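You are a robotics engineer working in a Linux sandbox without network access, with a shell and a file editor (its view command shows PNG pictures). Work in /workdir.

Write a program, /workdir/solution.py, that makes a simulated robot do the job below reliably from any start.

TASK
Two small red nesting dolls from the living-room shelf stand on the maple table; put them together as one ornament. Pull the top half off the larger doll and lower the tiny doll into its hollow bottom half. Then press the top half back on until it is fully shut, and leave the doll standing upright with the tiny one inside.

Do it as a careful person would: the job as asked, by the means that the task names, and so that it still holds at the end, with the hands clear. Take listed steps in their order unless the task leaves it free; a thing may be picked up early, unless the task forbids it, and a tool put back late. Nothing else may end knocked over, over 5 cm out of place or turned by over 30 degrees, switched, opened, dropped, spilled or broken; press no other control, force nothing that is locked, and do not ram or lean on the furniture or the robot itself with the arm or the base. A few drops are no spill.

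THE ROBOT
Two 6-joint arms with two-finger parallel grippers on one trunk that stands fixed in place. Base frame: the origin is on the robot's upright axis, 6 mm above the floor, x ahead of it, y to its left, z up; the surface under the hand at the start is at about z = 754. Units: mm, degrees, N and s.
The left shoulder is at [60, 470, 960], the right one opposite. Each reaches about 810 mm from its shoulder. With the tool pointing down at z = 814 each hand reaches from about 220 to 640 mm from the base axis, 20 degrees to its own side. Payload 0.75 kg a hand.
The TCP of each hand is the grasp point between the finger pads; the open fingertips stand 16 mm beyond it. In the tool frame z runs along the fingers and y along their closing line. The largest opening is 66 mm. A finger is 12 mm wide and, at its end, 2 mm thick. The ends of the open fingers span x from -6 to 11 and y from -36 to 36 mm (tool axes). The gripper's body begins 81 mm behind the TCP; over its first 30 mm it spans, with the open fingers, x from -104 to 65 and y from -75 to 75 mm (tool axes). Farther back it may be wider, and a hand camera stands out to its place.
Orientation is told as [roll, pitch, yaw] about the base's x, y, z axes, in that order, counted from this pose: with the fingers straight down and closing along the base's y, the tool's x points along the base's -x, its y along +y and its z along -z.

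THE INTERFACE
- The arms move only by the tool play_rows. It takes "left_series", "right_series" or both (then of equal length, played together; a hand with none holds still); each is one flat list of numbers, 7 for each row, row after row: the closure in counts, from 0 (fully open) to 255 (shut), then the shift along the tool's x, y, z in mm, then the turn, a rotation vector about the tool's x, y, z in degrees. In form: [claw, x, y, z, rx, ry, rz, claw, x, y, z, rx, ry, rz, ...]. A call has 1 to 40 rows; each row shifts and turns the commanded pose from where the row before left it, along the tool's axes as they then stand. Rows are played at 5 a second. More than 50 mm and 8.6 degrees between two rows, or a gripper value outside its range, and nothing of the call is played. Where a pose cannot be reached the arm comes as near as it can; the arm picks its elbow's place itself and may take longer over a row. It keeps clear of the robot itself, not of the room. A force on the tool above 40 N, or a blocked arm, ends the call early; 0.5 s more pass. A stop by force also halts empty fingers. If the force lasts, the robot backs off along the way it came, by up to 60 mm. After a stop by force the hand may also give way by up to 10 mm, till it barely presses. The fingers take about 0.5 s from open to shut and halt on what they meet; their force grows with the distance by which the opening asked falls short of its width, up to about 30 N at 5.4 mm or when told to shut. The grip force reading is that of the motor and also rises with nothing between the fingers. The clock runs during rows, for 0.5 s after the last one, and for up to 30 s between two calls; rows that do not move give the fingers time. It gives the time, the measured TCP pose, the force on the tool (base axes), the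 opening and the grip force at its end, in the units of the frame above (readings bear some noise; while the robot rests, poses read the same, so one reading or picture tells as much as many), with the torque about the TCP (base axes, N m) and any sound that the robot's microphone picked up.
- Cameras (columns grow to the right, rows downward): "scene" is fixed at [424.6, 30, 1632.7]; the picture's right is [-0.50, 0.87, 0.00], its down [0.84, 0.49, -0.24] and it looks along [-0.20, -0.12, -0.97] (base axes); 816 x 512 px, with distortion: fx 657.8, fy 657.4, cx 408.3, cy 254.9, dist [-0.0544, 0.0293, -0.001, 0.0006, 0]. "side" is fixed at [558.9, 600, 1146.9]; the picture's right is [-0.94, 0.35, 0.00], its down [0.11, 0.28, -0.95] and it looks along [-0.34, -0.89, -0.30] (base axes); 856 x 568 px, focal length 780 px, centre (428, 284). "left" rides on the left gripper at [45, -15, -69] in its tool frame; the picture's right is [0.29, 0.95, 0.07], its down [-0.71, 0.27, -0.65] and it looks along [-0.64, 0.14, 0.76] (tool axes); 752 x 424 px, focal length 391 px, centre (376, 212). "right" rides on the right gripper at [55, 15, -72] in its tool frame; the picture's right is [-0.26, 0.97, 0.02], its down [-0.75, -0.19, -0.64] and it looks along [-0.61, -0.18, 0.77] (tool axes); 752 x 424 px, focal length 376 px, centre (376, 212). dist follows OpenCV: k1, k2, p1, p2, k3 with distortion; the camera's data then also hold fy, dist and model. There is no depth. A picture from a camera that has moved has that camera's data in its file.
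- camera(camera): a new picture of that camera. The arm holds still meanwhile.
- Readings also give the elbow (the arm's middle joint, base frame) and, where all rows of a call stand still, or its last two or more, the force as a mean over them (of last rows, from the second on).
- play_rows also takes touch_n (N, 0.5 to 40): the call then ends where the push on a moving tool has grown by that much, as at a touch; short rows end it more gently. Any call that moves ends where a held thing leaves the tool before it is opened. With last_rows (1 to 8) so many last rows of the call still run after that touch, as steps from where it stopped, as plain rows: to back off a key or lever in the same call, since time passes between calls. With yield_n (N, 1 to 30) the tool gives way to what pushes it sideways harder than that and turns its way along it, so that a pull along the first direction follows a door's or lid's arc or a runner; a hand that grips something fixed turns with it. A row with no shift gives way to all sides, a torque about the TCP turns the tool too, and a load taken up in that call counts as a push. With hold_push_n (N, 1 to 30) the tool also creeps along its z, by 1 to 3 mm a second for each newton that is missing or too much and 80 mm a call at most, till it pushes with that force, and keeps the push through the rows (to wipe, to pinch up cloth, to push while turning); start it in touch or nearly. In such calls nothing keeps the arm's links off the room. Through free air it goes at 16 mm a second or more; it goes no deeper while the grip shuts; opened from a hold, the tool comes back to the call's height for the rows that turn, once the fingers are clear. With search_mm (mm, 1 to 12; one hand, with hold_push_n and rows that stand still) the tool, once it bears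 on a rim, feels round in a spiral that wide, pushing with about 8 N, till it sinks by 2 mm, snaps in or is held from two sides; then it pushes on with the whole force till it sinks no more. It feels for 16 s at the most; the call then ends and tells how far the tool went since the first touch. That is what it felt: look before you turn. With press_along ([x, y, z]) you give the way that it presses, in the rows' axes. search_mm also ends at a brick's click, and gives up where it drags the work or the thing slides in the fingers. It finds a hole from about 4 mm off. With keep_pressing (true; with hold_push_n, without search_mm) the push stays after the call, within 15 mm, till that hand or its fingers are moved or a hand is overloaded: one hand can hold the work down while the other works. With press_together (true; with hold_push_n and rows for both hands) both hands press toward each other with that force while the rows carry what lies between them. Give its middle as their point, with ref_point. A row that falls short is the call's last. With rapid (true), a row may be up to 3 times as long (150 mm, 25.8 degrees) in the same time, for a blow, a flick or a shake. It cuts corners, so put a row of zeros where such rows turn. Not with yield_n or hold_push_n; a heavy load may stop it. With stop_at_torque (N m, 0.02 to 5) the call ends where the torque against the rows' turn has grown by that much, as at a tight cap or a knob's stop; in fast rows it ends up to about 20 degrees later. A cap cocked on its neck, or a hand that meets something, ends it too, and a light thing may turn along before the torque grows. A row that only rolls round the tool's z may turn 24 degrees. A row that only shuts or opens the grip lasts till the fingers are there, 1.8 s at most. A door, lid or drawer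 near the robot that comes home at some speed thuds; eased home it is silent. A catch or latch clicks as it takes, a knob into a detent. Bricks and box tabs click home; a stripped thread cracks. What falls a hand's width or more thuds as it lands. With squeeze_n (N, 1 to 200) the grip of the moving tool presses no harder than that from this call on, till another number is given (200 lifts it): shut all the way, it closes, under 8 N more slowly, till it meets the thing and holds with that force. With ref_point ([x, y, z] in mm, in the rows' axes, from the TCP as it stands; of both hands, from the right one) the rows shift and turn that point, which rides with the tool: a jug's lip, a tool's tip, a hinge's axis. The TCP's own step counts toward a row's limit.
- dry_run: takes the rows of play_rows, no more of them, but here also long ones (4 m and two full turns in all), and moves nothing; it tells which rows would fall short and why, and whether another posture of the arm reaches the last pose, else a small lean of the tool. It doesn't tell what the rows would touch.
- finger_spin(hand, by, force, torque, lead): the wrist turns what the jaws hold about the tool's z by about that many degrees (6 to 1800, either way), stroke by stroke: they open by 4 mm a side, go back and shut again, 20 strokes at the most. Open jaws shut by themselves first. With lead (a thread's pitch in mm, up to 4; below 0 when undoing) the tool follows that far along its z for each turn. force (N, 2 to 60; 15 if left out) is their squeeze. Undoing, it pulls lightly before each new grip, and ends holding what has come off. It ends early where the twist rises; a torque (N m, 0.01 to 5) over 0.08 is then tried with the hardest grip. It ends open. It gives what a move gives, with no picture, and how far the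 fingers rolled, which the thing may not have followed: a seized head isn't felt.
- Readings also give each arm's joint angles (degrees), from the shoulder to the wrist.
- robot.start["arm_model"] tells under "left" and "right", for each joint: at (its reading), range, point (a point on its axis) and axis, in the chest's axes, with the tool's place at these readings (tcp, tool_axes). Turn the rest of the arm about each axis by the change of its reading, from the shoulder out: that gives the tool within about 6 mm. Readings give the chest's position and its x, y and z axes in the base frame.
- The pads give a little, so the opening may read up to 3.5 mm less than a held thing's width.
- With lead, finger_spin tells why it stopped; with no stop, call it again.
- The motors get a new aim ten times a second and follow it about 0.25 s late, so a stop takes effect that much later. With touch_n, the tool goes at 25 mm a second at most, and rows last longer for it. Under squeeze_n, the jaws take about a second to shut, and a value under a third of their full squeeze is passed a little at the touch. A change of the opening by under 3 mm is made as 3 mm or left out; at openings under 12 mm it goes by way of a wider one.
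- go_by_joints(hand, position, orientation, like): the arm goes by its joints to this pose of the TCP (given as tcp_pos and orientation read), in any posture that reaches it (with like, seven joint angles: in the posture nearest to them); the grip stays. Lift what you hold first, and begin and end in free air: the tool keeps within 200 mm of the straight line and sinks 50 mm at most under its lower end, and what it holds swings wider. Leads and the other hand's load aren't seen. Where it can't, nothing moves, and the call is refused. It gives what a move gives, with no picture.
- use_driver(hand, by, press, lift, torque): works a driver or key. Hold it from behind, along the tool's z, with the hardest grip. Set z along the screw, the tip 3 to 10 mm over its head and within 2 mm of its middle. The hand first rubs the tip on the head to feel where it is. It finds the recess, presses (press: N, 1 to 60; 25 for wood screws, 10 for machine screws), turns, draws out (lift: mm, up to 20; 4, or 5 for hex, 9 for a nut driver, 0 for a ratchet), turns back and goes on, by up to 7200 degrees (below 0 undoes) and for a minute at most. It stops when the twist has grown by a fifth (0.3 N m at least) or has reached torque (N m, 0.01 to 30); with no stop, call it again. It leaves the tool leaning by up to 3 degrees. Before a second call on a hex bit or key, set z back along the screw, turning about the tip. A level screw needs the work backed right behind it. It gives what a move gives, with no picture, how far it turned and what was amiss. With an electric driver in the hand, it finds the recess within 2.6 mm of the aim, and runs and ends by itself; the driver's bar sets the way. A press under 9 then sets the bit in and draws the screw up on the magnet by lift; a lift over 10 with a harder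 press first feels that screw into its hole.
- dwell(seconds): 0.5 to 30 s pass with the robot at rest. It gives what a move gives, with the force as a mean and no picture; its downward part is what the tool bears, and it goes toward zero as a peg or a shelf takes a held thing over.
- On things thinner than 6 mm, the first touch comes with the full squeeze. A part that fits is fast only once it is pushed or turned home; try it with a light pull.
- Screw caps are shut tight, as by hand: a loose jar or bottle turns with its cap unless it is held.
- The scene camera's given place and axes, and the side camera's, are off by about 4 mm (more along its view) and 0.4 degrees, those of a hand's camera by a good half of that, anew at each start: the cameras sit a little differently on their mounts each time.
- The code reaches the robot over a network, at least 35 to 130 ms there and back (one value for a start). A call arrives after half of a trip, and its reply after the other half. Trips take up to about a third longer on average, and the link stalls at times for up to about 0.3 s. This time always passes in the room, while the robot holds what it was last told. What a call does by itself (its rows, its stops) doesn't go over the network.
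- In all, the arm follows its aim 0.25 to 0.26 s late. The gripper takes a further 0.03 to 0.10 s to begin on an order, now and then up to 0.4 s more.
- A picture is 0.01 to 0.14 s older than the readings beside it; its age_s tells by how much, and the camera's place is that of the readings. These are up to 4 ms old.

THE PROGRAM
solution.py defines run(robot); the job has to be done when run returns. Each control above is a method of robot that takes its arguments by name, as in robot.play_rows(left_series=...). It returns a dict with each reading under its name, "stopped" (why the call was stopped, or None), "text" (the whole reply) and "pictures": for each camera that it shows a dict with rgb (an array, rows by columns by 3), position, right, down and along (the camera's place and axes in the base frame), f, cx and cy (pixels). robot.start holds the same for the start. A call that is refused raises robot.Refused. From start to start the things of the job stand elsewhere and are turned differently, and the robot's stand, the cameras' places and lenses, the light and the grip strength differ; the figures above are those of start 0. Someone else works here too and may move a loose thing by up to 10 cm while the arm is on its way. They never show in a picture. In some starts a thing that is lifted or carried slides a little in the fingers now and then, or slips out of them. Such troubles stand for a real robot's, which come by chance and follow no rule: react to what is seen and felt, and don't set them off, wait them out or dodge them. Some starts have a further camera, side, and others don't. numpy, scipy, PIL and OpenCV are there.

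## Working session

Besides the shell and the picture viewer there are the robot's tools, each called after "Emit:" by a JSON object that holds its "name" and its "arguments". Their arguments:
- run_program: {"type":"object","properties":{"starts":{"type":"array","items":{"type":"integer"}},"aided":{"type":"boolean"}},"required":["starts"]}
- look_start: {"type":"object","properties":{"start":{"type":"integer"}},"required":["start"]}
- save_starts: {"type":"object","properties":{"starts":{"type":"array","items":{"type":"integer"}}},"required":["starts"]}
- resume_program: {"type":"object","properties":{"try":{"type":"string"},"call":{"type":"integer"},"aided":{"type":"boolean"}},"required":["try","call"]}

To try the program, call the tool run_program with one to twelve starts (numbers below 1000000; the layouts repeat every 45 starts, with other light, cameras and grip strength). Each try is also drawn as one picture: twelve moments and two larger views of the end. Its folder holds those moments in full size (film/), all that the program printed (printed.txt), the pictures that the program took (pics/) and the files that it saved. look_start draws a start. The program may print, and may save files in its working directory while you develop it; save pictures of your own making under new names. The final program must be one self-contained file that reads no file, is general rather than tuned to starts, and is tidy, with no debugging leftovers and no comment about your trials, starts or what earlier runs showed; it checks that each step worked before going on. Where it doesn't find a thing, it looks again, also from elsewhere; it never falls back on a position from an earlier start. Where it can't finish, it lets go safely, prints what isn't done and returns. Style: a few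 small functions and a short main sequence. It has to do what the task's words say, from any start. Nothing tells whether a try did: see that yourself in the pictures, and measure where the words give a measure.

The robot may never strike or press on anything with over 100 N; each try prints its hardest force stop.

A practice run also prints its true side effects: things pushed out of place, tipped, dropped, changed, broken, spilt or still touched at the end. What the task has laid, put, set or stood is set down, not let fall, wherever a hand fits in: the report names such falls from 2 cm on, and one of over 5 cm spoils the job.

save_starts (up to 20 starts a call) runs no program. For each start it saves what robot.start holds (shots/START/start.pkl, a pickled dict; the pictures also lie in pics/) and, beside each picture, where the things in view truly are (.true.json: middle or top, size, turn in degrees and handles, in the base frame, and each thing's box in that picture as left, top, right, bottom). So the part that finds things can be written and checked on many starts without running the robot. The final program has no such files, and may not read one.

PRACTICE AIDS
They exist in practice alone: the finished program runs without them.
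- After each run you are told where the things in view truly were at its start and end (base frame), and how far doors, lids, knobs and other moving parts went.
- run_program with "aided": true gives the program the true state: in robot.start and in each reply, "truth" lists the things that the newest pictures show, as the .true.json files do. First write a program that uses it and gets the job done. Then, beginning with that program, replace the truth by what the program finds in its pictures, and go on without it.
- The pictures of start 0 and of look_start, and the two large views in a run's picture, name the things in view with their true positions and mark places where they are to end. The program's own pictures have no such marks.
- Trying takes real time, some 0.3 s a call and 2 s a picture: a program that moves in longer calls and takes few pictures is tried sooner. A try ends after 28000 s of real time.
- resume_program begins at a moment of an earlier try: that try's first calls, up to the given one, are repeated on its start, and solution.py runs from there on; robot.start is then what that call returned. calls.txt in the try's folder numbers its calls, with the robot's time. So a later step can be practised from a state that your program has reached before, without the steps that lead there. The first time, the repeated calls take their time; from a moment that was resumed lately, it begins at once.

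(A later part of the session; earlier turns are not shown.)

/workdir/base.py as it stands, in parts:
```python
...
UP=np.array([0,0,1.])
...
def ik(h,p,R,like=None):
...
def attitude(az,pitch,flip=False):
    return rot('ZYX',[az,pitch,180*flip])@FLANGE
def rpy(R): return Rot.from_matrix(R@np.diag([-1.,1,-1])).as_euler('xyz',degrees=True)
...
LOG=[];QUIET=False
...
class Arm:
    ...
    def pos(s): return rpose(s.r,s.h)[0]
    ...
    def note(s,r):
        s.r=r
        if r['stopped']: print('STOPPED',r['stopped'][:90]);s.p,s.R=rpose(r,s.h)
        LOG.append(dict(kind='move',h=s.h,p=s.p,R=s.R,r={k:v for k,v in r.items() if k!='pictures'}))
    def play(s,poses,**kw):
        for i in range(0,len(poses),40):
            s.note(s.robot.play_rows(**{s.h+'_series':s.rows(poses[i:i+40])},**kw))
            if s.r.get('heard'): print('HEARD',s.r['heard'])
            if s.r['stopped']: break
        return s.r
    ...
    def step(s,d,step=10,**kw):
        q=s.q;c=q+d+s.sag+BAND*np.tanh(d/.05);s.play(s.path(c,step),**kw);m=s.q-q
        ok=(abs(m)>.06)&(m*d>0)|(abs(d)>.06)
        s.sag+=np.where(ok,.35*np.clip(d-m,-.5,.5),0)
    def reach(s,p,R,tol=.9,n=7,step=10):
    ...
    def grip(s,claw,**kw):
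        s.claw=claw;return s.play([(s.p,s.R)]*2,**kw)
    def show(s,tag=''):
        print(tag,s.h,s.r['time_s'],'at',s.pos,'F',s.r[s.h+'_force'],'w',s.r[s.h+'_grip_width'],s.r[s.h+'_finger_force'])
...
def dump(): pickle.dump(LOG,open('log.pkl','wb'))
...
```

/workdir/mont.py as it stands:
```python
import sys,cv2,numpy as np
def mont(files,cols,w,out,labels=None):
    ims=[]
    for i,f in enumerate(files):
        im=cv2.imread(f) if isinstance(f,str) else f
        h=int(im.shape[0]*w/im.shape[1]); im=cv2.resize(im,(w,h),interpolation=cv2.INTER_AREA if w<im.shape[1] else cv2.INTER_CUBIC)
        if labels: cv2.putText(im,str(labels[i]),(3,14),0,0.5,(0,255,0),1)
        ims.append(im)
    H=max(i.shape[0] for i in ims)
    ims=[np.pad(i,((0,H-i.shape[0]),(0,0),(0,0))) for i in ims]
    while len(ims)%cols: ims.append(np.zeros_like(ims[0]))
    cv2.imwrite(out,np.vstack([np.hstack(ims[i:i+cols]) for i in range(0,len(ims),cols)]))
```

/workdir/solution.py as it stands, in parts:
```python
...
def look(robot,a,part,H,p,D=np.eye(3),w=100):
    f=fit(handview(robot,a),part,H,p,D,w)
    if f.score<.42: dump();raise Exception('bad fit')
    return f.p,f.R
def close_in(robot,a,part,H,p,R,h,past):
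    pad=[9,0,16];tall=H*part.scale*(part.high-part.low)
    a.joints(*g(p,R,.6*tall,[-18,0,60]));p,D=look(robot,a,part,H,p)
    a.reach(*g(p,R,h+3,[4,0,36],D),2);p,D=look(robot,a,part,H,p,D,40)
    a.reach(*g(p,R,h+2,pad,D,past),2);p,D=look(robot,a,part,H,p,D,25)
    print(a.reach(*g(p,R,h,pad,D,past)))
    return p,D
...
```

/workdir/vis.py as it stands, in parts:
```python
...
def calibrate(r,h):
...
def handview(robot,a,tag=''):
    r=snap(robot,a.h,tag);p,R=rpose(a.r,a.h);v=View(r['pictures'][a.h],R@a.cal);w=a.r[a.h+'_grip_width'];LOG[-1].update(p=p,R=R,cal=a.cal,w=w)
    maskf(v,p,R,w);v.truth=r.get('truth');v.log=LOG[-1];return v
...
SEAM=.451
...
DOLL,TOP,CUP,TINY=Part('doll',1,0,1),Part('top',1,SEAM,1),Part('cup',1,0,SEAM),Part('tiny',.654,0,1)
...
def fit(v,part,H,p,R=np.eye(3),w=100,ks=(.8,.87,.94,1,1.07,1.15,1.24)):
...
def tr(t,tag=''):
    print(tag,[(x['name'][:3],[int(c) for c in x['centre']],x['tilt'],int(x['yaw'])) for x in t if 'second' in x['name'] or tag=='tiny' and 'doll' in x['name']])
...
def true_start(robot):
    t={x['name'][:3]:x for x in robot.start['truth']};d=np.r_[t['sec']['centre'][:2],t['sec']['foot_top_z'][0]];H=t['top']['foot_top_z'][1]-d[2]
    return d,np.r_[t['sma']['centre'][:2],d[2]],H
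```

Emit:
{"name": "run_program", "arguments": {"starts": [0,2,3,5,6,7], "aided": true}}

```text
start 0: the program ran to its end; ended at 31 s after 28 calls; force stops 0; side effects: nesting doll is still touched; nesting doll/cap is still touched; picture: runs/017_start0/film.png
truly, at the start (base frame, mm): second smallest nesting doll middle [480.0, -5.0, 769.0], turned 69.0 degrees; smallest nesting doll middle [337.0, -116.0, 774.0], turned 68.0 degrees; top of the second smallest nesting doll middle [480.0, -5.0, 797.0], turned 69.0 degrees; tumbler middle [672.0, 242.0, 800.0], turned 128.0 degrees
truly, at the end (base frame, mm): second smallest nesting doll middle [481.0, -4.0, 769.0], turned 69.0 degrees; smallest nesting doll middle [337.0, -116.0, 774.0], turned 68.0 degrees; top of the second smallest nesting doll middle [485.0, 1.0, 813.0], turned 68.0 degrees; tea timer middle [745.0, 92.0, 817.0], turned 78.0 degrees; tumbler middle [672.0, 242.0, 800.0], turned 128.0 degrees; poetry book middle [628.0, -303.0, 787.0], turned 65.0 degrees; travel book middle [628.0, -303.0, 766.0], turned 77.0 degrees; teaspoon middle [759.0, 250.0, 761.0], turned 64.0 degrees; wooden tray middle [922.0, -88.0, 785.0], turned 85.0 degrees
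59.0
[ 0.24 -0.5  -0.66]
 left 11.5 at [484.9   5.6 777.8] F [-10.9, 7.3, 4.5] w 32.5 4.7
 [('sec', [480, -5, 769], 0, 69), ('top', [480, -5, 797], 0, 69)]
[-0.2   0.34 -0.47]
 right 27.6 at [484.6 -15.  800.1] F [-3.3, -1.7, 0.0] w 32.5 7.4
 right 28.5 at [484.6 -15.  800.1] F [-4.1, -2.1, 0.0] w 31.9 29.2
 [('sec', [480, -5, 769], 0, 69), ('top', [480, -5, 797], 0, 69)]
6 [3.2 2.7 5.8] -8.1 31.9 29.0 [1.4 1.1 0.1] 31.9 pop [('sec', [481, -4, 769], 0, 69), ('top', [483, -2, 803], 1, 68)]
9 [ 5.5  5.8 15.7] -9.2 31.9 29.0 [1.4 1.1 0.1] 31.9  [('sec', [481, -4, 769], 0, 69), ('top', [485, 1, 813], 2, 68)]

start 2: the program ran to its end; ended at 34 s after 32 calls; force stops 0; side effects: nesting doll is still touched; nesting doll/cap is still touched; picture: runs/017_start2/film.png
truly, at the start (base frame, mm): second smallest nesting doll middle [408.0, 71.0, 772.0], turned 102.0 degrees; smallest nesting doll middle [292.0, -84.0, 777.0], turned 177.0 degrees; top of the second smallest nesting doll middle [408.0, 71.0, 800.0], turned 102.0 degrees; poetry book middle [551.0, -196.0, 791.0], turned 114.0 degrees; travel book middle [551.0, -196.0, 770.0], turned 127.0 degrees; tumbler middle [496.0, 428.0, 804.0], turned 148.0 degrees; tea timer middle [654.0, 300.0, 820.0], turned 82.0 degrees
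truly, at the end (base frame, mm): second smallest nesting doll middle [408.0, 71.0, 773.0], turned 100.0 degrees; smallest nesting doll middle [292.0, -84.0, 777.0], turned 177.0 degrees; top of the second smallest nesting doll middle [414.0, 76.0, 821.0], turned 98.0 degrees; poetry book middle [551.0, -196.0, 791.0], turned 114.0 degrees; travel book middle [551.0, -196.0, 770.0], turned 127.0 degrees; tea timer middle [654.0, 300.0, 820.0], turned 82.0 degrees; tumbler middle [496.0, 428.0, 804.0], turned 148.0 degrees; mug middle [590.0, 479.0, 805.0], turned -112.0 degrees
58.0
[ 0.21 -0.11  0.65]
 left 15.5 at [428.8  87.7 791.7] F [0.0, -1.3, -0.2] w 32.8 5.2
 [('sec', [407, 70, 773], 1, 101), ('top', [406, 70, 800], 1, 101)]
[-0.66  0.25  0.1 ]
 right 28.1 at [398.   61.2 805.5] F [-9.5, -9.8, 6.8] w 31.7 7.7
 right 29.0 at [398.   61.1 805.4] F [-10.6, -10.3, 7.5] w 31.0 32.1
 [('sec', [407, 70, 773], 1, 101), ('top', [406, 70, 800], 1, 101)]
6 [1.2 1.4 2.7] -1.4 31.0 32.3 [ 0.4  0.6 -0.2] 31.7 pop [('sec', [407, 71, 773], 1, 101), ('top', [407, 72, 802], 1, 100)]
9 [1.5 1.6 3.2] -4.3 31.0 32.3 [ 0.6  0.8 -0.2] 31.7  [('sec', [407, 71, 773], 2, 101), ('top', [408, 72, 803], 1, 100)]
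12 [2.5 2.7 4.7] -8.8 31.0 31.2 [ 1.2  1.6 -0.3] 31.3  [('sec', [408, 72, 773], 4, 101), ('top', [409, 73, 805], 2, 100)]
15 [ 6.7  8.3 24.2] -7.6 29.2 32.5 [ 0.8  1.5 -0.6] 31.3  [('sec', [408, 71, 773], 3, 100), ('top', [414, 76, 821], 4, 98)]

start 3: the program crashed; ended at 19 s after 12 calls; force stops 0; side effects: nesting doll is still touched; picture: runs/017_start3/film.png
truly, at the start (base frame, mm): second smallest nesting doll middle [439.0, 79.0, 765.0], turned 104.0 degrees; smallest nesting doll middle [330.0, 89.0, 769.0], turned -172.0 degrees; top of the second smallest nesting doll middle [439.0, 79.0, 791.0], turned 104.0 degrees; poetry book middle [624.0, -229.0, 784.0], turned 37.0 degrees; tumbler middle [527.0, 443.0, 797.0], turned 49.0 degrees; travel book middle [625.0, -230.0, 763.0], turned 50.0 degrees
truly, at the end (base frame, mm): second smallest nesting doll middle [440.0, 79.0, 765.0], turned 104.0 degrees; smallest nesting doll middle [330.0, 89.0, 769.0], turned -172.0 degrees; top of the second smallest nesting doll middle [440.0, 79.0, 791.0], turned 104.0 degrees; poetry book middle [624.0, -229.0, 784.0], turned 37.0 degrees; travel book middle [625.0, -230.0, 763.0], turned 50.0 degrees; tea timer middle [674.0, 345.0, 814.0], turned 103.0 degrees; tumbler middle [527.0, 443.0, 797.0], turned 49.0 degrees; wooden tray middle [889.0, 99.0, 782.0], turned 95.0 degrees
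55.0
[ 0.19 -0.3   0.11]
 left 12.9 at [451.9  88.9 769.4] F [-3.9, 2.3, 5.4] w 30.4 7.6
 [('sec', [440, 79, 765], 0, 104), ('top', [440, 79, 791], 0, 104)]
Traceback (most recent call last):
  File "solution.py", line 225, in run
    pT,DT=close_in(robot,T,DOLL,H,d,RT,SEAM*H+3,1)
          ~~~~~~~~^^^^^^^^^^^^^^^^^^^^^^^^^^^^^^^^
  File "solution.py", line 212, in close_in
    a.joints(*g(p,R,.6*tall,[-18,0,60]));p,D=look(robot,a,part,H,p)
                                             ~~~~^^^^^^^^^^^^^^^^^^
  File "solution.py", line 208, in look
    if f.score<.42: dump();raise Exception('bad fit')
                           ^^^^^^^^^^^^^^^^^^^^^^^^^^
Exception: bad fit

start 5: the program ran to its end; ended at 31 s after 25 calls; force stops 0; side effects: nesting doll is still touched; nesting doll/cap is still touched; picture: runs/017_start5/film.png
truly, at the start (base frame, mm): second smallest nesting doll middle [446.0, 92.0, 780.0], turned 103.0 degrees; smallest nesting doll middle [366.0, 51.0, 785.0], turned 51.0 degrees; top of the second smallest nesting doll middle [446.0, 92.0, 808.0], turned 103.0 degrees; tea timer middle [637.0, 326.0, 828.0], turned 46.0 degrees; poetry book middle [632.0, -234.0, 798.0], turned 49.0 degrees; travel book middle [632.0, -234.0, 777.0], turned 62.0 degrees; tumbler middle [628.0, 419.0, 811.0], turned 40.0 degrees
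truly, at the end (base frame, mm): second smallest nesting doll middle [444.0, 92.0, 780.0], turned 103.0 degrees; smallest nesting doll middle [366.0, 51.0, 785.0], turned 51.0 degrees; top of the second smallest nesting doll middle [447.0, 95.0, 824.0], turned 102.0 degrees; tea timer middle [637.0, 326.0, 828.0], turned 46.0 degrees; tumbler middle [628.0, 419.0, 811.0], turned 40.0 degrees; poetry book middle [632.0, -234.0, 798.0], turned 49.0 degrees; travel book middle [632.0, -234.0, 777.0], turned 62.0 degrees
59.0
[-0.32  0.03 -0.02]
 left 15.1 at [460.2 102.7 776.7] F [5.3, -3.2, -0.1] w 32.8 4.9
 [('sec', [445, 92, 780], 0, 103), ('top', [445, 92, 808], 0, 103)]
[-0.75  0.48  0.08]
 right 28.9 at [442.   88.4 808.7] F [13.0, 14.7, -1.6] w 32.4 7.7
 right 29.9 at [442.   88.5 808.7] F [12.9, 13.0, -1.8] w 31.6 30.5
 [('sec', [444, 91, 780], 0, 103), ('top', [444, 91, 808], 0, 102)]
6 [ 1.8  2.5 12.9] -8.3 31.6 30.7 [-0.1 -0.1 -0.1] 32.0 pop [('sec', [444, 92, 780], 0, 103), ('top', [446, 95, 823], 1, 102)]

start 6: the program ran to its end; ended at 33 s after 28 calls; force stops 0; side effects: nesting doll is still touched; nesting doll/cap is still touched; picture: runs/017_start6/film.png
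truly, at the start (base frame, mm): second smallest nesting doll middle [473.0, 72.0, 766.0], turned 84.0 degrees; smallest nesting doll middle [381.0, 7.0, 770.0], turned -143.0 degrees; top of the second smallest nesting doll middle [473.0, 72.0, 793.0], turned 84.0 degrees; poetry book middle [618.0, -256.0, 784.0], turned 119.0 degrees; travel book middle [618.0, -256.0, 763.0], turned 132.0 degrees; tumbler middle [575.0, 430.0, 797.0], turned 47.0 degrees
truly, at the end (base frame, mm): second smallest nesting doll middle [471.0, 71.0, 767.0], turned 84.0 degrees; smallest nesting doll middle [381.0, 7.0, 770.0], turned -143.0 degrees; top of the second smallest nesting doll middle [474.0, 73.0, 808.0], turned 83.0 degrees; tea timer middle [732.0, 273.0, 814.0], turned 88.0 degrees; poetry book middle [618.0, -256.0, 784.0], turned 119.0 degrees; travel book middle [618.0, -256.0, 763.0], turned 132.0 degrees; tumbler middle [575.0, 430.0, 797.0], turned 47.0 degrees; wooden tray middle [908.0, 25.0, 782.0], turned 87.0 degrees
58.0
[ 0.45  0.08 -0.52]
 left 18.1 at [469.5  82.2 780.4] F [-1.8, 0.5, 1.9] w 32.6 5.5
 [('sec', [472, 71, 766], 0, 84), ('top', [471, 72, 793], 0, 84)]
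[0.49 0.27 0.2 ]
 right 30.9 at [457.5  64.9 789.4] F [4.7, 6.7, -1.1] w 32.0 6.9
 right 31.9 at [457.4  65.  789.5] F [15.4, 15.3, -2.7] w 31.3 26.9
 [('sec', [471, 71, 766], 0, 84), ('top', [471, 71, 793], 0, 84)]
6 [ 2.4  3.2 15.1] -9.4 30.6 25.9 [-0.2 -0.7  0.2] 32.0 pop [('sec', [471, 71, 767], 0, 84), ('top', [474, 73, 808], 1, 83)]

start 7: the program ran to its end; ended at 42 s after 37 calls; force stops 0; side effects: nesting doll is still touched; nesting doll/cap is still touched; picture: runs/017_start7/film.png
truly, at the start (base frame, mm): second smallest nesting doll middle [501.0, 92.0, 777.0], turned 90.0 degrees; smallest nesting doll middle [436.0, 24.0, 781.0], turned 151.0 degrees; top of the second smallest nesting doll middle [501.0, 92.0, 802.0], turned 90.0 degrees
truly, at the end (base frame, mm): second smallest nesting doll middle [504.0, 94.0, 777.0], turned 90.0 degrees; smallest nesting doll middle [436.0, 24.0, 781.0], turned 151.0 degrees; top of the second smallest nesting doll middle [506.0, 105.0, 827.0], turned 90.0 degrees; tea timer middle [733.0, 249.0, 827.0], turned 130.0 degrees; tumbler middle [695.0, 341.0, 810.0], turned 57.0 degrees; poetry book middle [642.0, -280.0, 797.0], turned 101.0 degrees; travel book middle [642.0, -280.0, 776.0], turned 114.0 degrees; mug middle [713.0, 468.0, 812.0], turned -119.0 degrees; teaspoon middle [835.0, 371.0, 771.0], turned 82.0 degrees; wooden tray middle [936.0, 0.0, 795.0], turned 83.0 degrees
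52.0
[-0.22 -0.06 -0.13]
 left 16.2 at [493.1  94.2 779.2] F [-7.8, 3.3, 0.8] w 29.2 7.3
 [('sec', [503, 92, 777], 0, 90), ('top', [503, 92, 802], 0, 90)]
[ 1.3  -1.45 -0.02]
 right 37.4 at [501.4  89.5 800.9] F [-0.7, -3.3, -0.3] w 27.8 8.1
 right 38.4 at [501.4  89.5 800.9] F [-0.3, -2.7, -0.7] w 27.0 31.8
 [('sec', [505, 96, 777], 0, 90), ('top', [505, 96, 802], 0, 90)]
6 [0.  1.1 1.7] -7.1 27.0 31.6 [2.2 3.6 0. ] 28.5 pop [('sec', [505, 96, 777], 0, 91), ('top', [506, 97, 804], 1, 90)]
9 [-1.5  6.2 10.8] -7.7 27.0 31.9 [0.7 1.9 0. ] 28.5  [('sec', [504, 94, 777], 0, 90), ('top', [504, 102, 813], 2, 90)]
12 [-0.1  9.1 24.3] -8.9 27.0 32.1 [0.4 1.5 0. ] 28.5  [('sec', [504, 94, 777], 0, 90), ('top', [506, 105, 827], 3, 90)]
```

```bash
cd /workdir && python ov.py 017_start3 017_start7@4:9 017_start2@4,8 && python - <<'EOF'
e=open('e.py').read()
open('e_common.py','w').write(e[:e.index('def run')])
EOF
cat > e.py <<'EOF'
def pull(T,seat,R):
    for k in range(12):
        T.step(ik(T.h,seat+UP*(5+3*k),R,T.q)-T.q,3);print(' pull',T.pos-seat,T.r['right_grip_width'])
        if T.pos[2]-seat[2]>4: break
def run(robot):
    global QUIET;QUIET=True
    d,_,H=true_start(robot);print(H)
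    B=Arm(robot,'left',claw=60);T=Arm(robot,'right',claw=80)
    for a in (B,T): a.cal=calibrate(robot.start,a.h)
    RB=attitude(-95,37);RT=attitude(85,37)
    pB,DB=close_in(robot,B,DOLL,H,d,RB,5.5,-.5)
    B.grip(255,squeeze_n=6);B.grip(255,squeeze_n=200)
    pT,DT=close_in(robot,T,DOLL,H,d,RT,SEAM*H+3,1)
    T.grip(255,squeeze_n=6);T.grip(255,squeeze_n=200);T.show()
    for off in ([0,0],[1,0],[0,1],[-2,0],[0,-2]):
        seat,R=T.pos,T.axes;b0=B.pos;sag=T.sag.copy()
        pull(T,seat,R);T.sag=sag;B.r=T.r;print('B',B.pos-b0);seat=seat+B.pos-b0
        T.reach(seat+[*off,5],R,.6);print('off',off,T.pos-seat,end='');tr(handview(robot,B).truth)
        T.step(ik(T.h,seat+[*off,-1],R,T.q)-T.q,2);print(' down',T.pos-seat,end='');tr(handview(robot,B).truth)
        r=T.play([(T.p,T.R)]*5,hold_push_n=15,search_mm=4,press_along=(T.R.T@-UP).tolist());print(' search',T.pos-seat,r['time_s'],[l for l in r['text'].split('\n') if not l.startswith(('left','right','chest','time'))],end='');tr(handview(robot,B).truth)
        B.r=T.r
        LOG.append(dict(kind='note'))
        T.robot.go_by_joints(hand='right',position=T.pos.tolist(),orientation=rpy(T.axes).tolist());T.p,T.R=T.pos,T.axes;T.grip(255);print(' resync',T.pos-seat)
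    dump()
EOF
cat base.py vis.py e_common.py e.py > solution.py
```

```text
(no output)
```

View /workdir/pics/m.png

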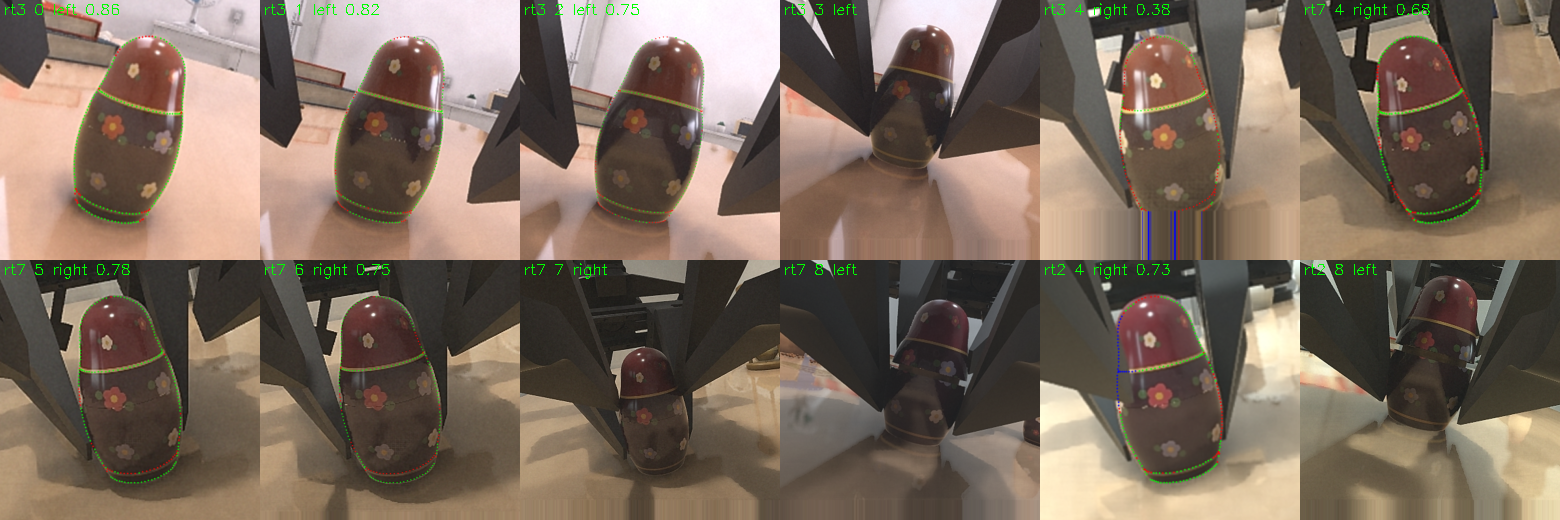

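Emit:
{"name": "run_program", "arguments": {"starts": [0,5], "aided": true}}

```text
start 0: the program crashed; ended at 49 s after 38 calls; force stops 0; side effects: nesting doll is still touched; nesting doll/cap is still touched; picture: runs/018_start0/film.png
truly, at the start (base frame, mm): second smallest nesting doll middle [480.0, -5.0, 769.0], turned 69.0 degrees; smallest nesting doll middle [337.0, -116.0, 774.0], turned 68.0 degrees; top of the second smallest nesting doll middle [480.0, -5.0, 797.0], turned 69.0 degrees; tumbler middle [672.0, 242.0, 800.0], turned 128.0 degrees
truly, at the end (base frame, mm): second smallest nesting doll middle [481.0, -2.0, 769.0], turned 70.0 degrees; smallest nesting doll middle [337.0, -116.0, 774.0], turned 68.0 degrees; top of the second smallest nesting doll middle [481.0, -2.0, 797.0], turned 70.0 degrees; tea timer middle [745.0, 92.0, 817.0], turned 78.0 degrees; tumbler middle [672.0, 242.0, 800.0], turned 128.0 degrees; poetry book middle [628.0, -303.0, 787.0], turned 65.0 degrees; travel book middle [628.0, -303.0, 766.0], turned 77.0 degrees; teaspoon middle [759.0, 250.0, 761.0], turned 64.0 degrees; wooden tray middle [922.0, -88.0, 785.0], turned 85.0 degrees
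59.0
[-0.12  0.52 -0.6 ]
[-0.05  0.13 -0.35]
 right 31.3 at [482.7 -16.3 800.1] F [0.3, 1.8, -0.3] w 32.2 28.5
HEARD pop
 pull [-1.3 -0.6  0. ] 32.2
 pull [-1.6 -0.5  4.7] 32.2
B [-1.2 -0.4 -0.7]
off [0, 0] [-0.8 -0.5  3.9] [('sec', [477, -6, 769], 1, 70), ('top', [476, -7, 801], 2, 70)]
 down [0.6 0.2 1.4] [('sec', [478, -5, 769], 1, 70), ('top', [478, -5, 798], 1, 70)]
STOPPED stopped in row 5 (right hand): it sank and bears again, or is held from two sides; the com
HEARD snap
 search [ 4.2  2.2 -0.6] 48.5 ['the right tool went since the first touch: [1.7, 1.0, -1.4]', 'heard: snap', 'stopped in row 5 (right hand): it sank and bears again, or is held from two sides; the commanded pose is now the measured one'] [('sec', [481, -2, 769], 0, 70), ('top', [481, -2, 797], 0, 70)]
Traceback (most recent call last):
  File "solution.py", line 239, in run
    T.robot.go_by_joints(hand='right',position=T.pos.tolist(),orientation=rpy(T.axes).tolist());T.p,T.R=T.pos,T.axes;T.grip(255);print(' resync',T.pos-seat)
    ~~~~~~~~~~~~~~~~~~~~^^^^^^^^^^^^^^^^^^^^^^^^^^^^^^^^^^^^^^^^^^^^^^^^^^^^^^^^^^^^^^^^^^^^^^^
Refused: it found no way there; nothing moved

start 5: the program crashed; ended at 92 s after 58 calls; force stops 0; side effects: nesting doll is still touched; nesting doll/cap is still touched; picture: runs/018_start5/film.png
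truly, at the start (base frame, mm): second smallest nesting doll middle [446.0, 92.0, 780.0], turned 103.0 degrees; smallest nesting doll middle [366.0, 51.0, 785.0], turned 51.0 degrees; top of the second smallest nesting doll middle [446.0, 92.0, 808.0], turned 103.0 degrees; tea timer middle [637.0, 326.0, 828.0], turned 46.0 degrees; poetry book middle [632.0, -234.0, 798.0], turned 49.0 degrees; travel book middle [632.0, -234.0, 777.0], turned 62.0 degrees; tumbler middle [628.0, 419.0, 811.0], turned 40.0 degrees
truly, at the end (base frame, mm): second smallest nesting doll middle [450.0, 95.0, 780.0], turned 103.0 degrees; smallest nesting doll middle [366.0, 51.0, 785.0], turned 51.0 degrees; top of the second smallest nesting doll middle [450.0, 95.0, 808.0], turned 104.0 degrees; tea timer middle [637.0, 326.0, 828.0], turned 46.0 degrees; tumbler middle [628.0, 419.0, 811.0], turned 40.0 degrees; poetry book middle [632.0, -234.0, 798.0], turned 49.0 degrees; travel book middle [632.0, -234.0, 777.0], turned 62.0 degrees; wooden tray middle [898.0, 96.0, 796.0], turned 95.0 degrees
59.0
[-0.36 -0.08  0.04]
[-0.23  0.24  0.59]
 right 34.9 at [442.6  87.6 808.8] F [-2.3, -3.8, 1.3] w 32.0 31.2
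HEARD pop
 pull [-0.8 -0.6  0.4] 32.0
 pull [-0.5 -0.4  4.1] 32.0
B [-0.9 -0.8  0.1]
off [0, 0] [0.7 0.  5.7] [('sec', [444, 91, 780], 0, 103), ('top', [444, 91, 814], 1, 103)]
 down [0.8 1.  1.1] [('sec', [445, 91, 780], 0, 103), ('top', [445, 91, 809], 1, 103)]
STOPPED stopped in row 5 (right hand): it sank and bears again, or is held from two sides; the com
HEARD snap
 search [ 1.7  2.4 -1. ] 53.9 ['the right tool went since the first touch: [0.5, 0.9, -1.6]', 'heard: snap', 'stopped in row 5 (right hand): it sank and bears again, or is held from two sides; the commanded pose is now the measured one'] [('sec', [446, 93, 780], 0, 103), ('top', [446, 93, 808], 0, 102)]
 resync [ 1.7  2.4 -0.9]
 pull [-1.2 -1.3  0. ] 31.6
 pull [-1.6 -1.7  0.2] 31.6
HEARD pop
 pull [-1.5 -1.5  1.5] 31.6
 pull [-1.9 -1.8  2. ] 31.6
 pull [-2.3 -1.6  6.4] 31.6
B [-1.1 -1.3 -0.1]
HEARD snap
off [1, 0] [ 0.6 -1.2  0.8] [('sec', [445, 91, 781], 2, 103), ('top', [445, 90, 809], 2, 104)]
 down [1.6 1.  0.7] [('sec', [446, 93, 781], 2, 102), ('top', [446, 92, 809], 2, 103)]
 search [ 5.1  6.2 -1.4] 92.1 ['the right tool went since the first touch: [1.8, 2.4, -1.5]'] [('sec', [450, 95, 780], 0, 103), ('top', [450, 95, 808], 0, 104)]
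Traceback (most recent call last):
  File "solution.py", line 239, in run
    T.robot.go_by_joints(hand='right',position=T.pos.tolist(),orientation=rpy(T.axes).tolist());T.p,T.R=T.pos,T.axes;T.grip(255);print(' resync',T.pos-seat)
    ~~~~~~~~~~~~~~~~~~~~^^^^^^^^^^^^^^^^^^^^^^^^^^^^^^^^^^^^^^^^^^^^^^^^^^^^^^^^^^^^^^^^^^^^^^^
Refused: it found no way there; nothing moved
```

```bash
cd /workdir && cat > e.py <<'EOF'
def pull(T,seat,R):
    sag=T.sag.copy()
    for k in range(12):
        T.step(ik(T.h,seat+UP*(5+3*k),R,T.q)-T.q,3)
        if T.pos[2]-seat[2]>4: break
    T.sag=sag
def run(robot):
    global QUIET;QUIET=True
    d,_,H=true_start(robot);print(H)
    B=Arm(robot,'left',claw=60);T=Arm(robot,'right',claw=80)
    for a in (B,T): a.cal=calibrate(robot.start,a.h)
    RB=attitude(-95,37);RT=attitude(85,37)
    pB,DB=close_in(robot,B,DOLL,H,d,RB,5.5,-.5)
    B.grip(255,squeeze_n=6);B.grip(255,squeeze_n=200)
    pT,DT=close_in(robot,T,DOLL,H,d,RT,SEAM*H+3,1)
    T.grip(255,squeeze_n=6);T.grip(255,squeeze_n=200);T.show()
    seat,R=T.pos,T.axes;pull(T,seat,R);B.grip(70);pB,_=look(robot,B,CUP,H,pB,DB,20)
    def gap():
        v=handview(robot,B);c=fit(v,CUP,H,pB,DB,20,(.95,1,1.05));t=fit(v,TOP,H,c.p+UP*(SEAM*H+T.pos[2]-seat[2]),DB,20,(.95,1,1.05))
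        e=DB.T@(t.p-c.p-c.R[:,2]*SEAM*H);print(' gap',e.round(1),'%.2f %.2f'%(c.score,t.score),'T',(T.pos-seat).round(1),end='');tr(v.truth);return e
    for off in ([0,0],[1,0],[-1.5,0],[0,1.5],[2,0],[0,-2],[-3,0],[0,3]):
        print(off);T.reach(np.r_[T.pos[:2],seat[2]+7],R,1.5);e=gap()
        goal=T.pos-e+[*off,0]
        T.reach(goal+5*UP,R,.6);gap()
        T.step(ik(T.h,goal+UP*.5,R,T.q)-T.q,2);gap()
        if 'snap' in str(T.r.get('heard')): B.grip(255);pull(T,T.pos,R);B.grip(70)
    dump()
EOF
cat base.py vis.py e_common.py e.py > solution.py
```

```text
(no output)
```

Emit:
{"name": "run_program", "arguments": {"starts": [0,5], "aided": true}}

```text
start 0: the program ran to its end; ended at 112 s after 104 calls; force stops 0; side effects: nesting doll/cap is still touched; picture: runs/019_start0/film.png
truly, at the start (base frame, mm): second smallest nesting doll middle [480.0, -5.0, 769.0], turned 69.0 degrees; smallest nesting doll middle [337.0, -116.0, 774.0], turned 68.0 degrees; top of the second smallest nesting doll middle [480.0, -5.0, 797.0], turned 69.0 degrees; tumbler middle [672.0, 242.0, 800.0], turned 128.0 degrees
truly, at the end (base frame, mm): second smallest nesting doll middle [477.0, -6.0, 769.0], turned 78.0 degrees; smallest nesting doll middle [337.0, -116.0, 774.0], turned 68.0 degrees; top of the second smallest nesting doll middle [478.0, -2.0, 802.0], turned 63.0 degrees; tea timer middle [745.0, 92.0, 817.0], turned 78.0 degrees; tumbler middle [672.0, 242.0, 800.0], turned 128.0 degrees; poetry book middle [628.0, -303.0, 787.0], turned 65.0 degrees; travel book middle [628.0, -303.0, 766.0], turned 77.0 degrees; teaspoon middle [759.0, 250.0, 761.0], turned 64.0 degrees
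2, 68), ('top', [480, -7, 800], 1, 69)]
[1, 0]
 gap [ 0.6 -0.2  5.6] 0.69 0.50 T [ 0.3 -1.9  6.1] [('sec', [479, -7, 769], 0, 69), ('top', [480, -7, 803], 1, 69)]
 gap [1.  0.7 4.8] 0.70 0.52 T [ 0.7 -1.9  5.4] [('sec', [479, -7, 769], 0, 69), ('top', [480, -7, 803], 1, 70)]
 gap [1.6 2.6 3. ] 0.66 0.58 T [ 1.  -0.5  3.6] [('sec', [479, -7, 769], 0, 69), ('top', [481, -6, 801], 1, 68)]
[-1.5, 0]
 gap [0.  2.8 6.3] 0.67 0.56 T [0.9 0.3 7.3] [('sec', [481, -6, 769], 0, 66), ('top', [481, -4, 805], 2, 69)]
 gap [-1.3  0.9  4.5] 0.69 0.52 T [-0.7 -2.6  5.6] [('sec', [481, -6, 769], 0, 66), ('top', [479, -7, 803], 2, 70)]
 gap [-0.3  0.4  2.3] 0.69 0.60 T [ 0.5 -3.   3. ] [('sec', [481, -6, 769], 0, 66), ('top', [481, -8, 801], 1, 68)]
[0, 1.5]
 gap [ 1.4 -1.1  6.5] 0.66 0.52 T [ 0.9 -3.4  6.7] [('sec', [479, -8, 769], 0, 71), ('top', [481, -9, 804], 2, 68)]
 gap [-0.1  2.5  4.9] 0.67 0.53 T [-0.9 -0.6  5. ] [('sec', [479, -8, 769], 0, 71), ('top', [479, -6, 802], 2, 67)]
 gap [1.3 3.3 5. ] 0.64 0.50 T [0.6 0.5 5. ] [('sec', [479, -8, 769], 0, 71), ('top', [481, -5, 802], 2, 67)]
[2, 0]
 gap [0.8 4.5 7.3] 0.62 0.48 T [0.4 1.5 7.3] [('sec', [479, -8, 769], 0, 71), ('top', [480, -4, 805], 2, 68)]
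 gap [ 2.2 -0.9  4.3] 0.65 0.49 T [ 1.7 -3.2  4.5] [('sec', [479, -8, 769], 0, 71), ('top', [482, -9, 802], 2, 67)]
 gap [ 2.8 -1.1  4.1] 0.64 0.48 T [ 2.1 -3.1  3.6] [('sec', [479, -8, 769], 0, 71), ('top', [482, -8, 801], 2, 68)]
[0, -2]
 gap [ 2.5 -1.1  6.3] 0.61 0.51 T [ 2.  -3.1  6.1] [('sec', [479, -8, 769], 0, 71), ('top', [482, -9, 803], 2, 67)]
 gap [-0.3 -0.9  4.9] 0.65 0.47 T [-0.8 -3.8  4.8] [('sec', [479, -8, 769], 0, 71), ('top', [479, -9, 802], 2, 68)]
 gap [2.1 1.  2.1] 0.65 0.48 T [ 1.5 -4.1  3. ] [('sec', [479, -8, 769], 0, 71), ('top', [481, -9, 801], 2, 67)]
[-3, 0]
 gap [ 1.9 -1.   5.6] 0.65 0.53 T [ 1.3 -4.1  5.9] [('sec', [479, -8, 769], 0, 71), ('top', [481, -10, 803], 2, 67)]
 gap [-0.9  0.8  2.4] 0.64 0.41 T [-3.3 -3.5  5. ] [('sec', [477, -7, 769], 0, 78), ('top', [476, -9, 801], 5, 64)]
 gap [ 1.2 -1.7  5.5] 0.64 0.47 T [-1.7 -1.7  5.3] [('sec', [477, -7, 769], 0, 78), ('top', [477, -7, 802], 5, 63)]
[0, 3]
 gap [-0.  -0.5  5.3] 0.66 0.54 T [-2.4 -1.9  5.8] [('sec', [477, -6, 769], 0, 78), ('top', [476, -7, 802], 4, 63)]
 gap [0.6 3.1 4.3] 0.64 0.54 T [-2.   1.3  5.5] [('sec', [477, -6, 769], 0, 78), ('top', [477, -4, 801], 4, 63)]
 gap [1.9 4.4 4.5] 0.64 0.54 T [-1.   3.3  5.6] [('sec', [477, -6, 769], 1, 78), ('top', [478, -2, 802], 5, 63)]

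start 5: the program ran to its end; ended at 126 s after 111 calls; force stops 0; side effects: nesting doll/cap is still touched; picture: runs/019_start5/film.png
truly, at the start (base frame, mm): second smallest nesting doll middle [446.0, 92.0, 780.0], turned 103.0 degrees; smallest nesting doll middle [366.0, 51.0, 785.0], turned 51.0 degrees; top of the second smallest nesting doll middle [446.0, 92.0, 808.0], turned 103.0 degrees; tea timer middle [637.0, 326.0, 828.0], turned 46.0 degrees; poetry book middle [632.0, -234.0, 798.0], turned 49.0 degrees; travel book middle [632.0, -234.0, 777.0], turned 62.0 degrees; tumbler middle [628.0, 419.0, 811.0], turned 40.0 degrees
truly, at the end (base frame, mm): second smallest nesting doll middle [446.0, 91.0, 780.0], turned 102.0 degrees; smallest nesting doll middle [366.0, 51.0, 785.0], turned 51.0 degrees; top of the second smallest nesting doll middle [446.0, 86.0, 811.0], turned 102.0 degrees; tea timer middle [637.0, 326.0, 828.0], turned 46.0 degrees; poetry book middle [632.0, -234.0, 798.0], turned 49.0 degrees; tumbler middle [628.0, 419.0, 811.0], turned 40.0 degrees; travel book middle [632.0, -234.0, 777.0], turned 62.0 degrees
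', [446, 91, 780], 0, 102), ('top', [449, 85, 816], 1, 103)]
 gap [-0.3  2.7  3.1] 0.83 0.41 T [ 0.8 -8.1  5.3] [('sec', [446, 91, 780], 0, 102), ('top', [448, 83, 813], 1, 103)]
 gap [3.8 3.  2.6] 0.82 0.50 T [ 3.  -7.6  4.3] [('sec', [446, 91, 780], 0, 102), ('top', [450, 84, 812], 1, 102)]
[-1.5, 0]
 gap [3.4 5.2 3.2] 0.81 0.46 T [ 2.4 -8.   5.9] [('sec', [446, 91, 780], 0, 102), ('top', [449, 84, 814], 1, 102)]
 gap [-2.5 -2.9  6. ] 0.83 0.39 T [ -2.3 -13.    8.1] [('sec', [446, 91, 780], 0, 102), ('top', [445, 79, 816], 1, 102)]
 gap [-2.6 -2.1  3.9] 0.83 0.45 T [ -2.1 -13.3   6.2] [('sec', [446, 91, 780], 0, 102), ('top', [445, 78, 814], 1, 102)]
[0, 1.5]
 gap [-1.   2.3  3.3] 0.83 0.41 T [ -2.3 -13.4   6.3] [('sec', [446, 91, 780], 0, 102), ('top', [445, 78, 814], 1, 102)]
 gap [-1.2 -4.4  6.7] 0.83 0.41 T [ -1.  -14.    8.7] [('sec', [446, 91, 780], 0, 102), ('top', [446, 77, 817], 1, 103)]
 gap [2.3 0.2 5.4] 0.82 0.41 T [  1.  -13.3   8.2] [('sec', [446, 91, 780], 0, 102), ('top', [448, 78, 816], 1, 102)]
[2, 0]
 gap [1.8 3.1 4.7] 0.81 0.37 T [  1.2 -13.3   8.4] [('sec', [446, 91, 780], 0, 102), ('top', [448, 78, 816], 1, 102)]
 gap [1.1 5.4 4.3] 0.81 0.37 T [  1.5 -16.8   8.4] [('sec', [446, 91, 780], 0, 102), ('top', [448, 75, 817], 1, 103)]
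 gap [ 3.4 -1.8  4.6] 0.81 0.48 T [  2.2 -15.9   7.5] [('sec', [446, 91, 780], 0, 102), ('top', [449, 76, 815], 1, 102)]
[0, -2]
 gap [ 2.6 -2.2  4.5] 0.81 0.47 T [  1.7 -16.1   7.2] [('sec', [446, 91, 780], 0, 102), ('top', [448, 75, 815], 1, 102)]
 gap [-1.7 -6.2  5.8] 0.84 0.41 T [ -1.2 -15.8   7.8] [('sec', [446, 91, 780], 0, 102), ('top', [446, 76, 816], 1, 103)]
 gap [ 1.7 -3.9  3. ] 0.83 0.55 T [  0.5 -16.2   4.6] [('sec', [446, 91, 780], 0, 102), ('top', [447, 76, 813], 1, 102)]
[-3, 0]
 gap [ 0.7 -1.2  3.6] 0.83 0.46 T [ -0.3 -15.8   6.4] [('sec', [446, 91, 780], 0, 102), ('top', [446, 76, 815], 0, 102)]
 gap [-3.8 -7.   5.5] 0.83 0.44 T [ -3.5 -15.3   7.2] [('sec', [446, 91, 780], 0, 102), ('top', [443, 76, 815], 1, 103)]
 gap [-3.4 -3.4  4.9] 0.83 0.40 T [ -3.2 -13.7   7. ] [('sec', [446, 91, 780], 0, 102), ('top', [444, 78, 815], 1, 102)]
[0, 3]
 gap [-3.4 -5.   6.2] 0.81 0.42 T [ -3.3 -12.8   8. ] [('sec', [446, 91, 780], 0, 102), ('top', [444, 78, 816], 1, 102)]
 gap [-0.5  5.7  4.2] 0.82 0.32 T [ 0.  -4.5  7. ] [('sec', [446, 91, 780], 0, 102), ('top', [447, 87, 815], 1, 103)]
 gap [-0.8 -2.   2.3] 0.81 0.58 T [-0.8 -5.   3.3] [('sec', [446, 91, 780], 0, 102), ('top', [446, 86, 811], 1, 102)]
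```

```bash
cd /workdir && cat > e.py <<'EOF'
def pull(T,seat,R):
    sag=T.sag.copy()
    for k in range(12):
        T.step(ik(T.h,seat+UP*(5+3*k),R,T.q)-T.q,3)
        if T.pos[2]-seat[2]>4: break
    print(' pulled',k,T.pos-seat,T.sag-sag,T.r['right_grip_width']);T.sag=sag
def run(robot):
    global QUIET;QUIET=True
    d,_,H=true_start(robot);print(H)
    B=Arm(robot,'left',claw=60);T=Arm(robot,'right',claw=80)
    for a in (B,T):
        a.cal=calibrate(robot.start,a.h)
        a.note(robot.go_by_joints(hand=a.h,position=a.p.tolist(),orientation=a.r[a.h+'_orientation'],like=a.r[a.h+'_joint angles']));print(a.pos-a.p,a.r['time_s'])
    RB=attitude(-95,37);RT=attitude(85,37)
    pB,DB=close_in(robot,B,DOLL,H,d,RB,5.5,-.5)
    B.grip(255,squeeze_n=6);B.grip(255,squeeze_n=200)
    pT,DT=close_in(robot,T,DOLL,H,d,RT,SEAM*H+3,1)
    T.grip(255,squeeze_n=6);T.grip(255,squeeze_n=200);T.show();print(B.sag,T.sag)
    for i,off in enumerate(([2,0],[0,2],[-2,-2],[0,-2],[2,0])):
        B.grip(255);seat,R=T.pos,T.axes;b0=B.pos
        pull(T,seat,R);B.r=T.r;seat=seat+B.pos-b0
        if i>2: B.grip(70)
        T.reach(seat+[*off,15],R,3);T.reach(seat+[*off,6],R,.8);print('off',off,T.pos-seat,end='');tr(handview(robot,B).truth);t0=T.r['time_s']
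        r=T.play([(T.p,T.R)]*5,hold_push_n=15,search_mm=4,press_along=(T.R.T@-UP).tolist());print(' search',T.pos-seat,round(r['time_s']-t0),[l[40:] for l in r['text'].split('\n') if not l.startswith(('left','right','chest','time','heard','stopped'))],end='');tr(handview(robot,B).truth)
        B.r=T.r;T.p,T.R=T.pos,T.axes
        if 'snap' not in str(r.get('heard')):
            T.step(ik(T.h,seat+UP*20,R,T.q)-T.q);print('  up',T.pos-seat);T.reach(seat+UP*6,R,.7);T.play([(T.p,T.R)]*5,hold_push_n=15,search_mm=4,press_along=(T.R.T@-UP).tolist());T.p,T.R=T.pos,T.axes
    dump()
EOF
cat base.py vis.py e_common.py e.py > solution.py
```

```text
(no output)
```

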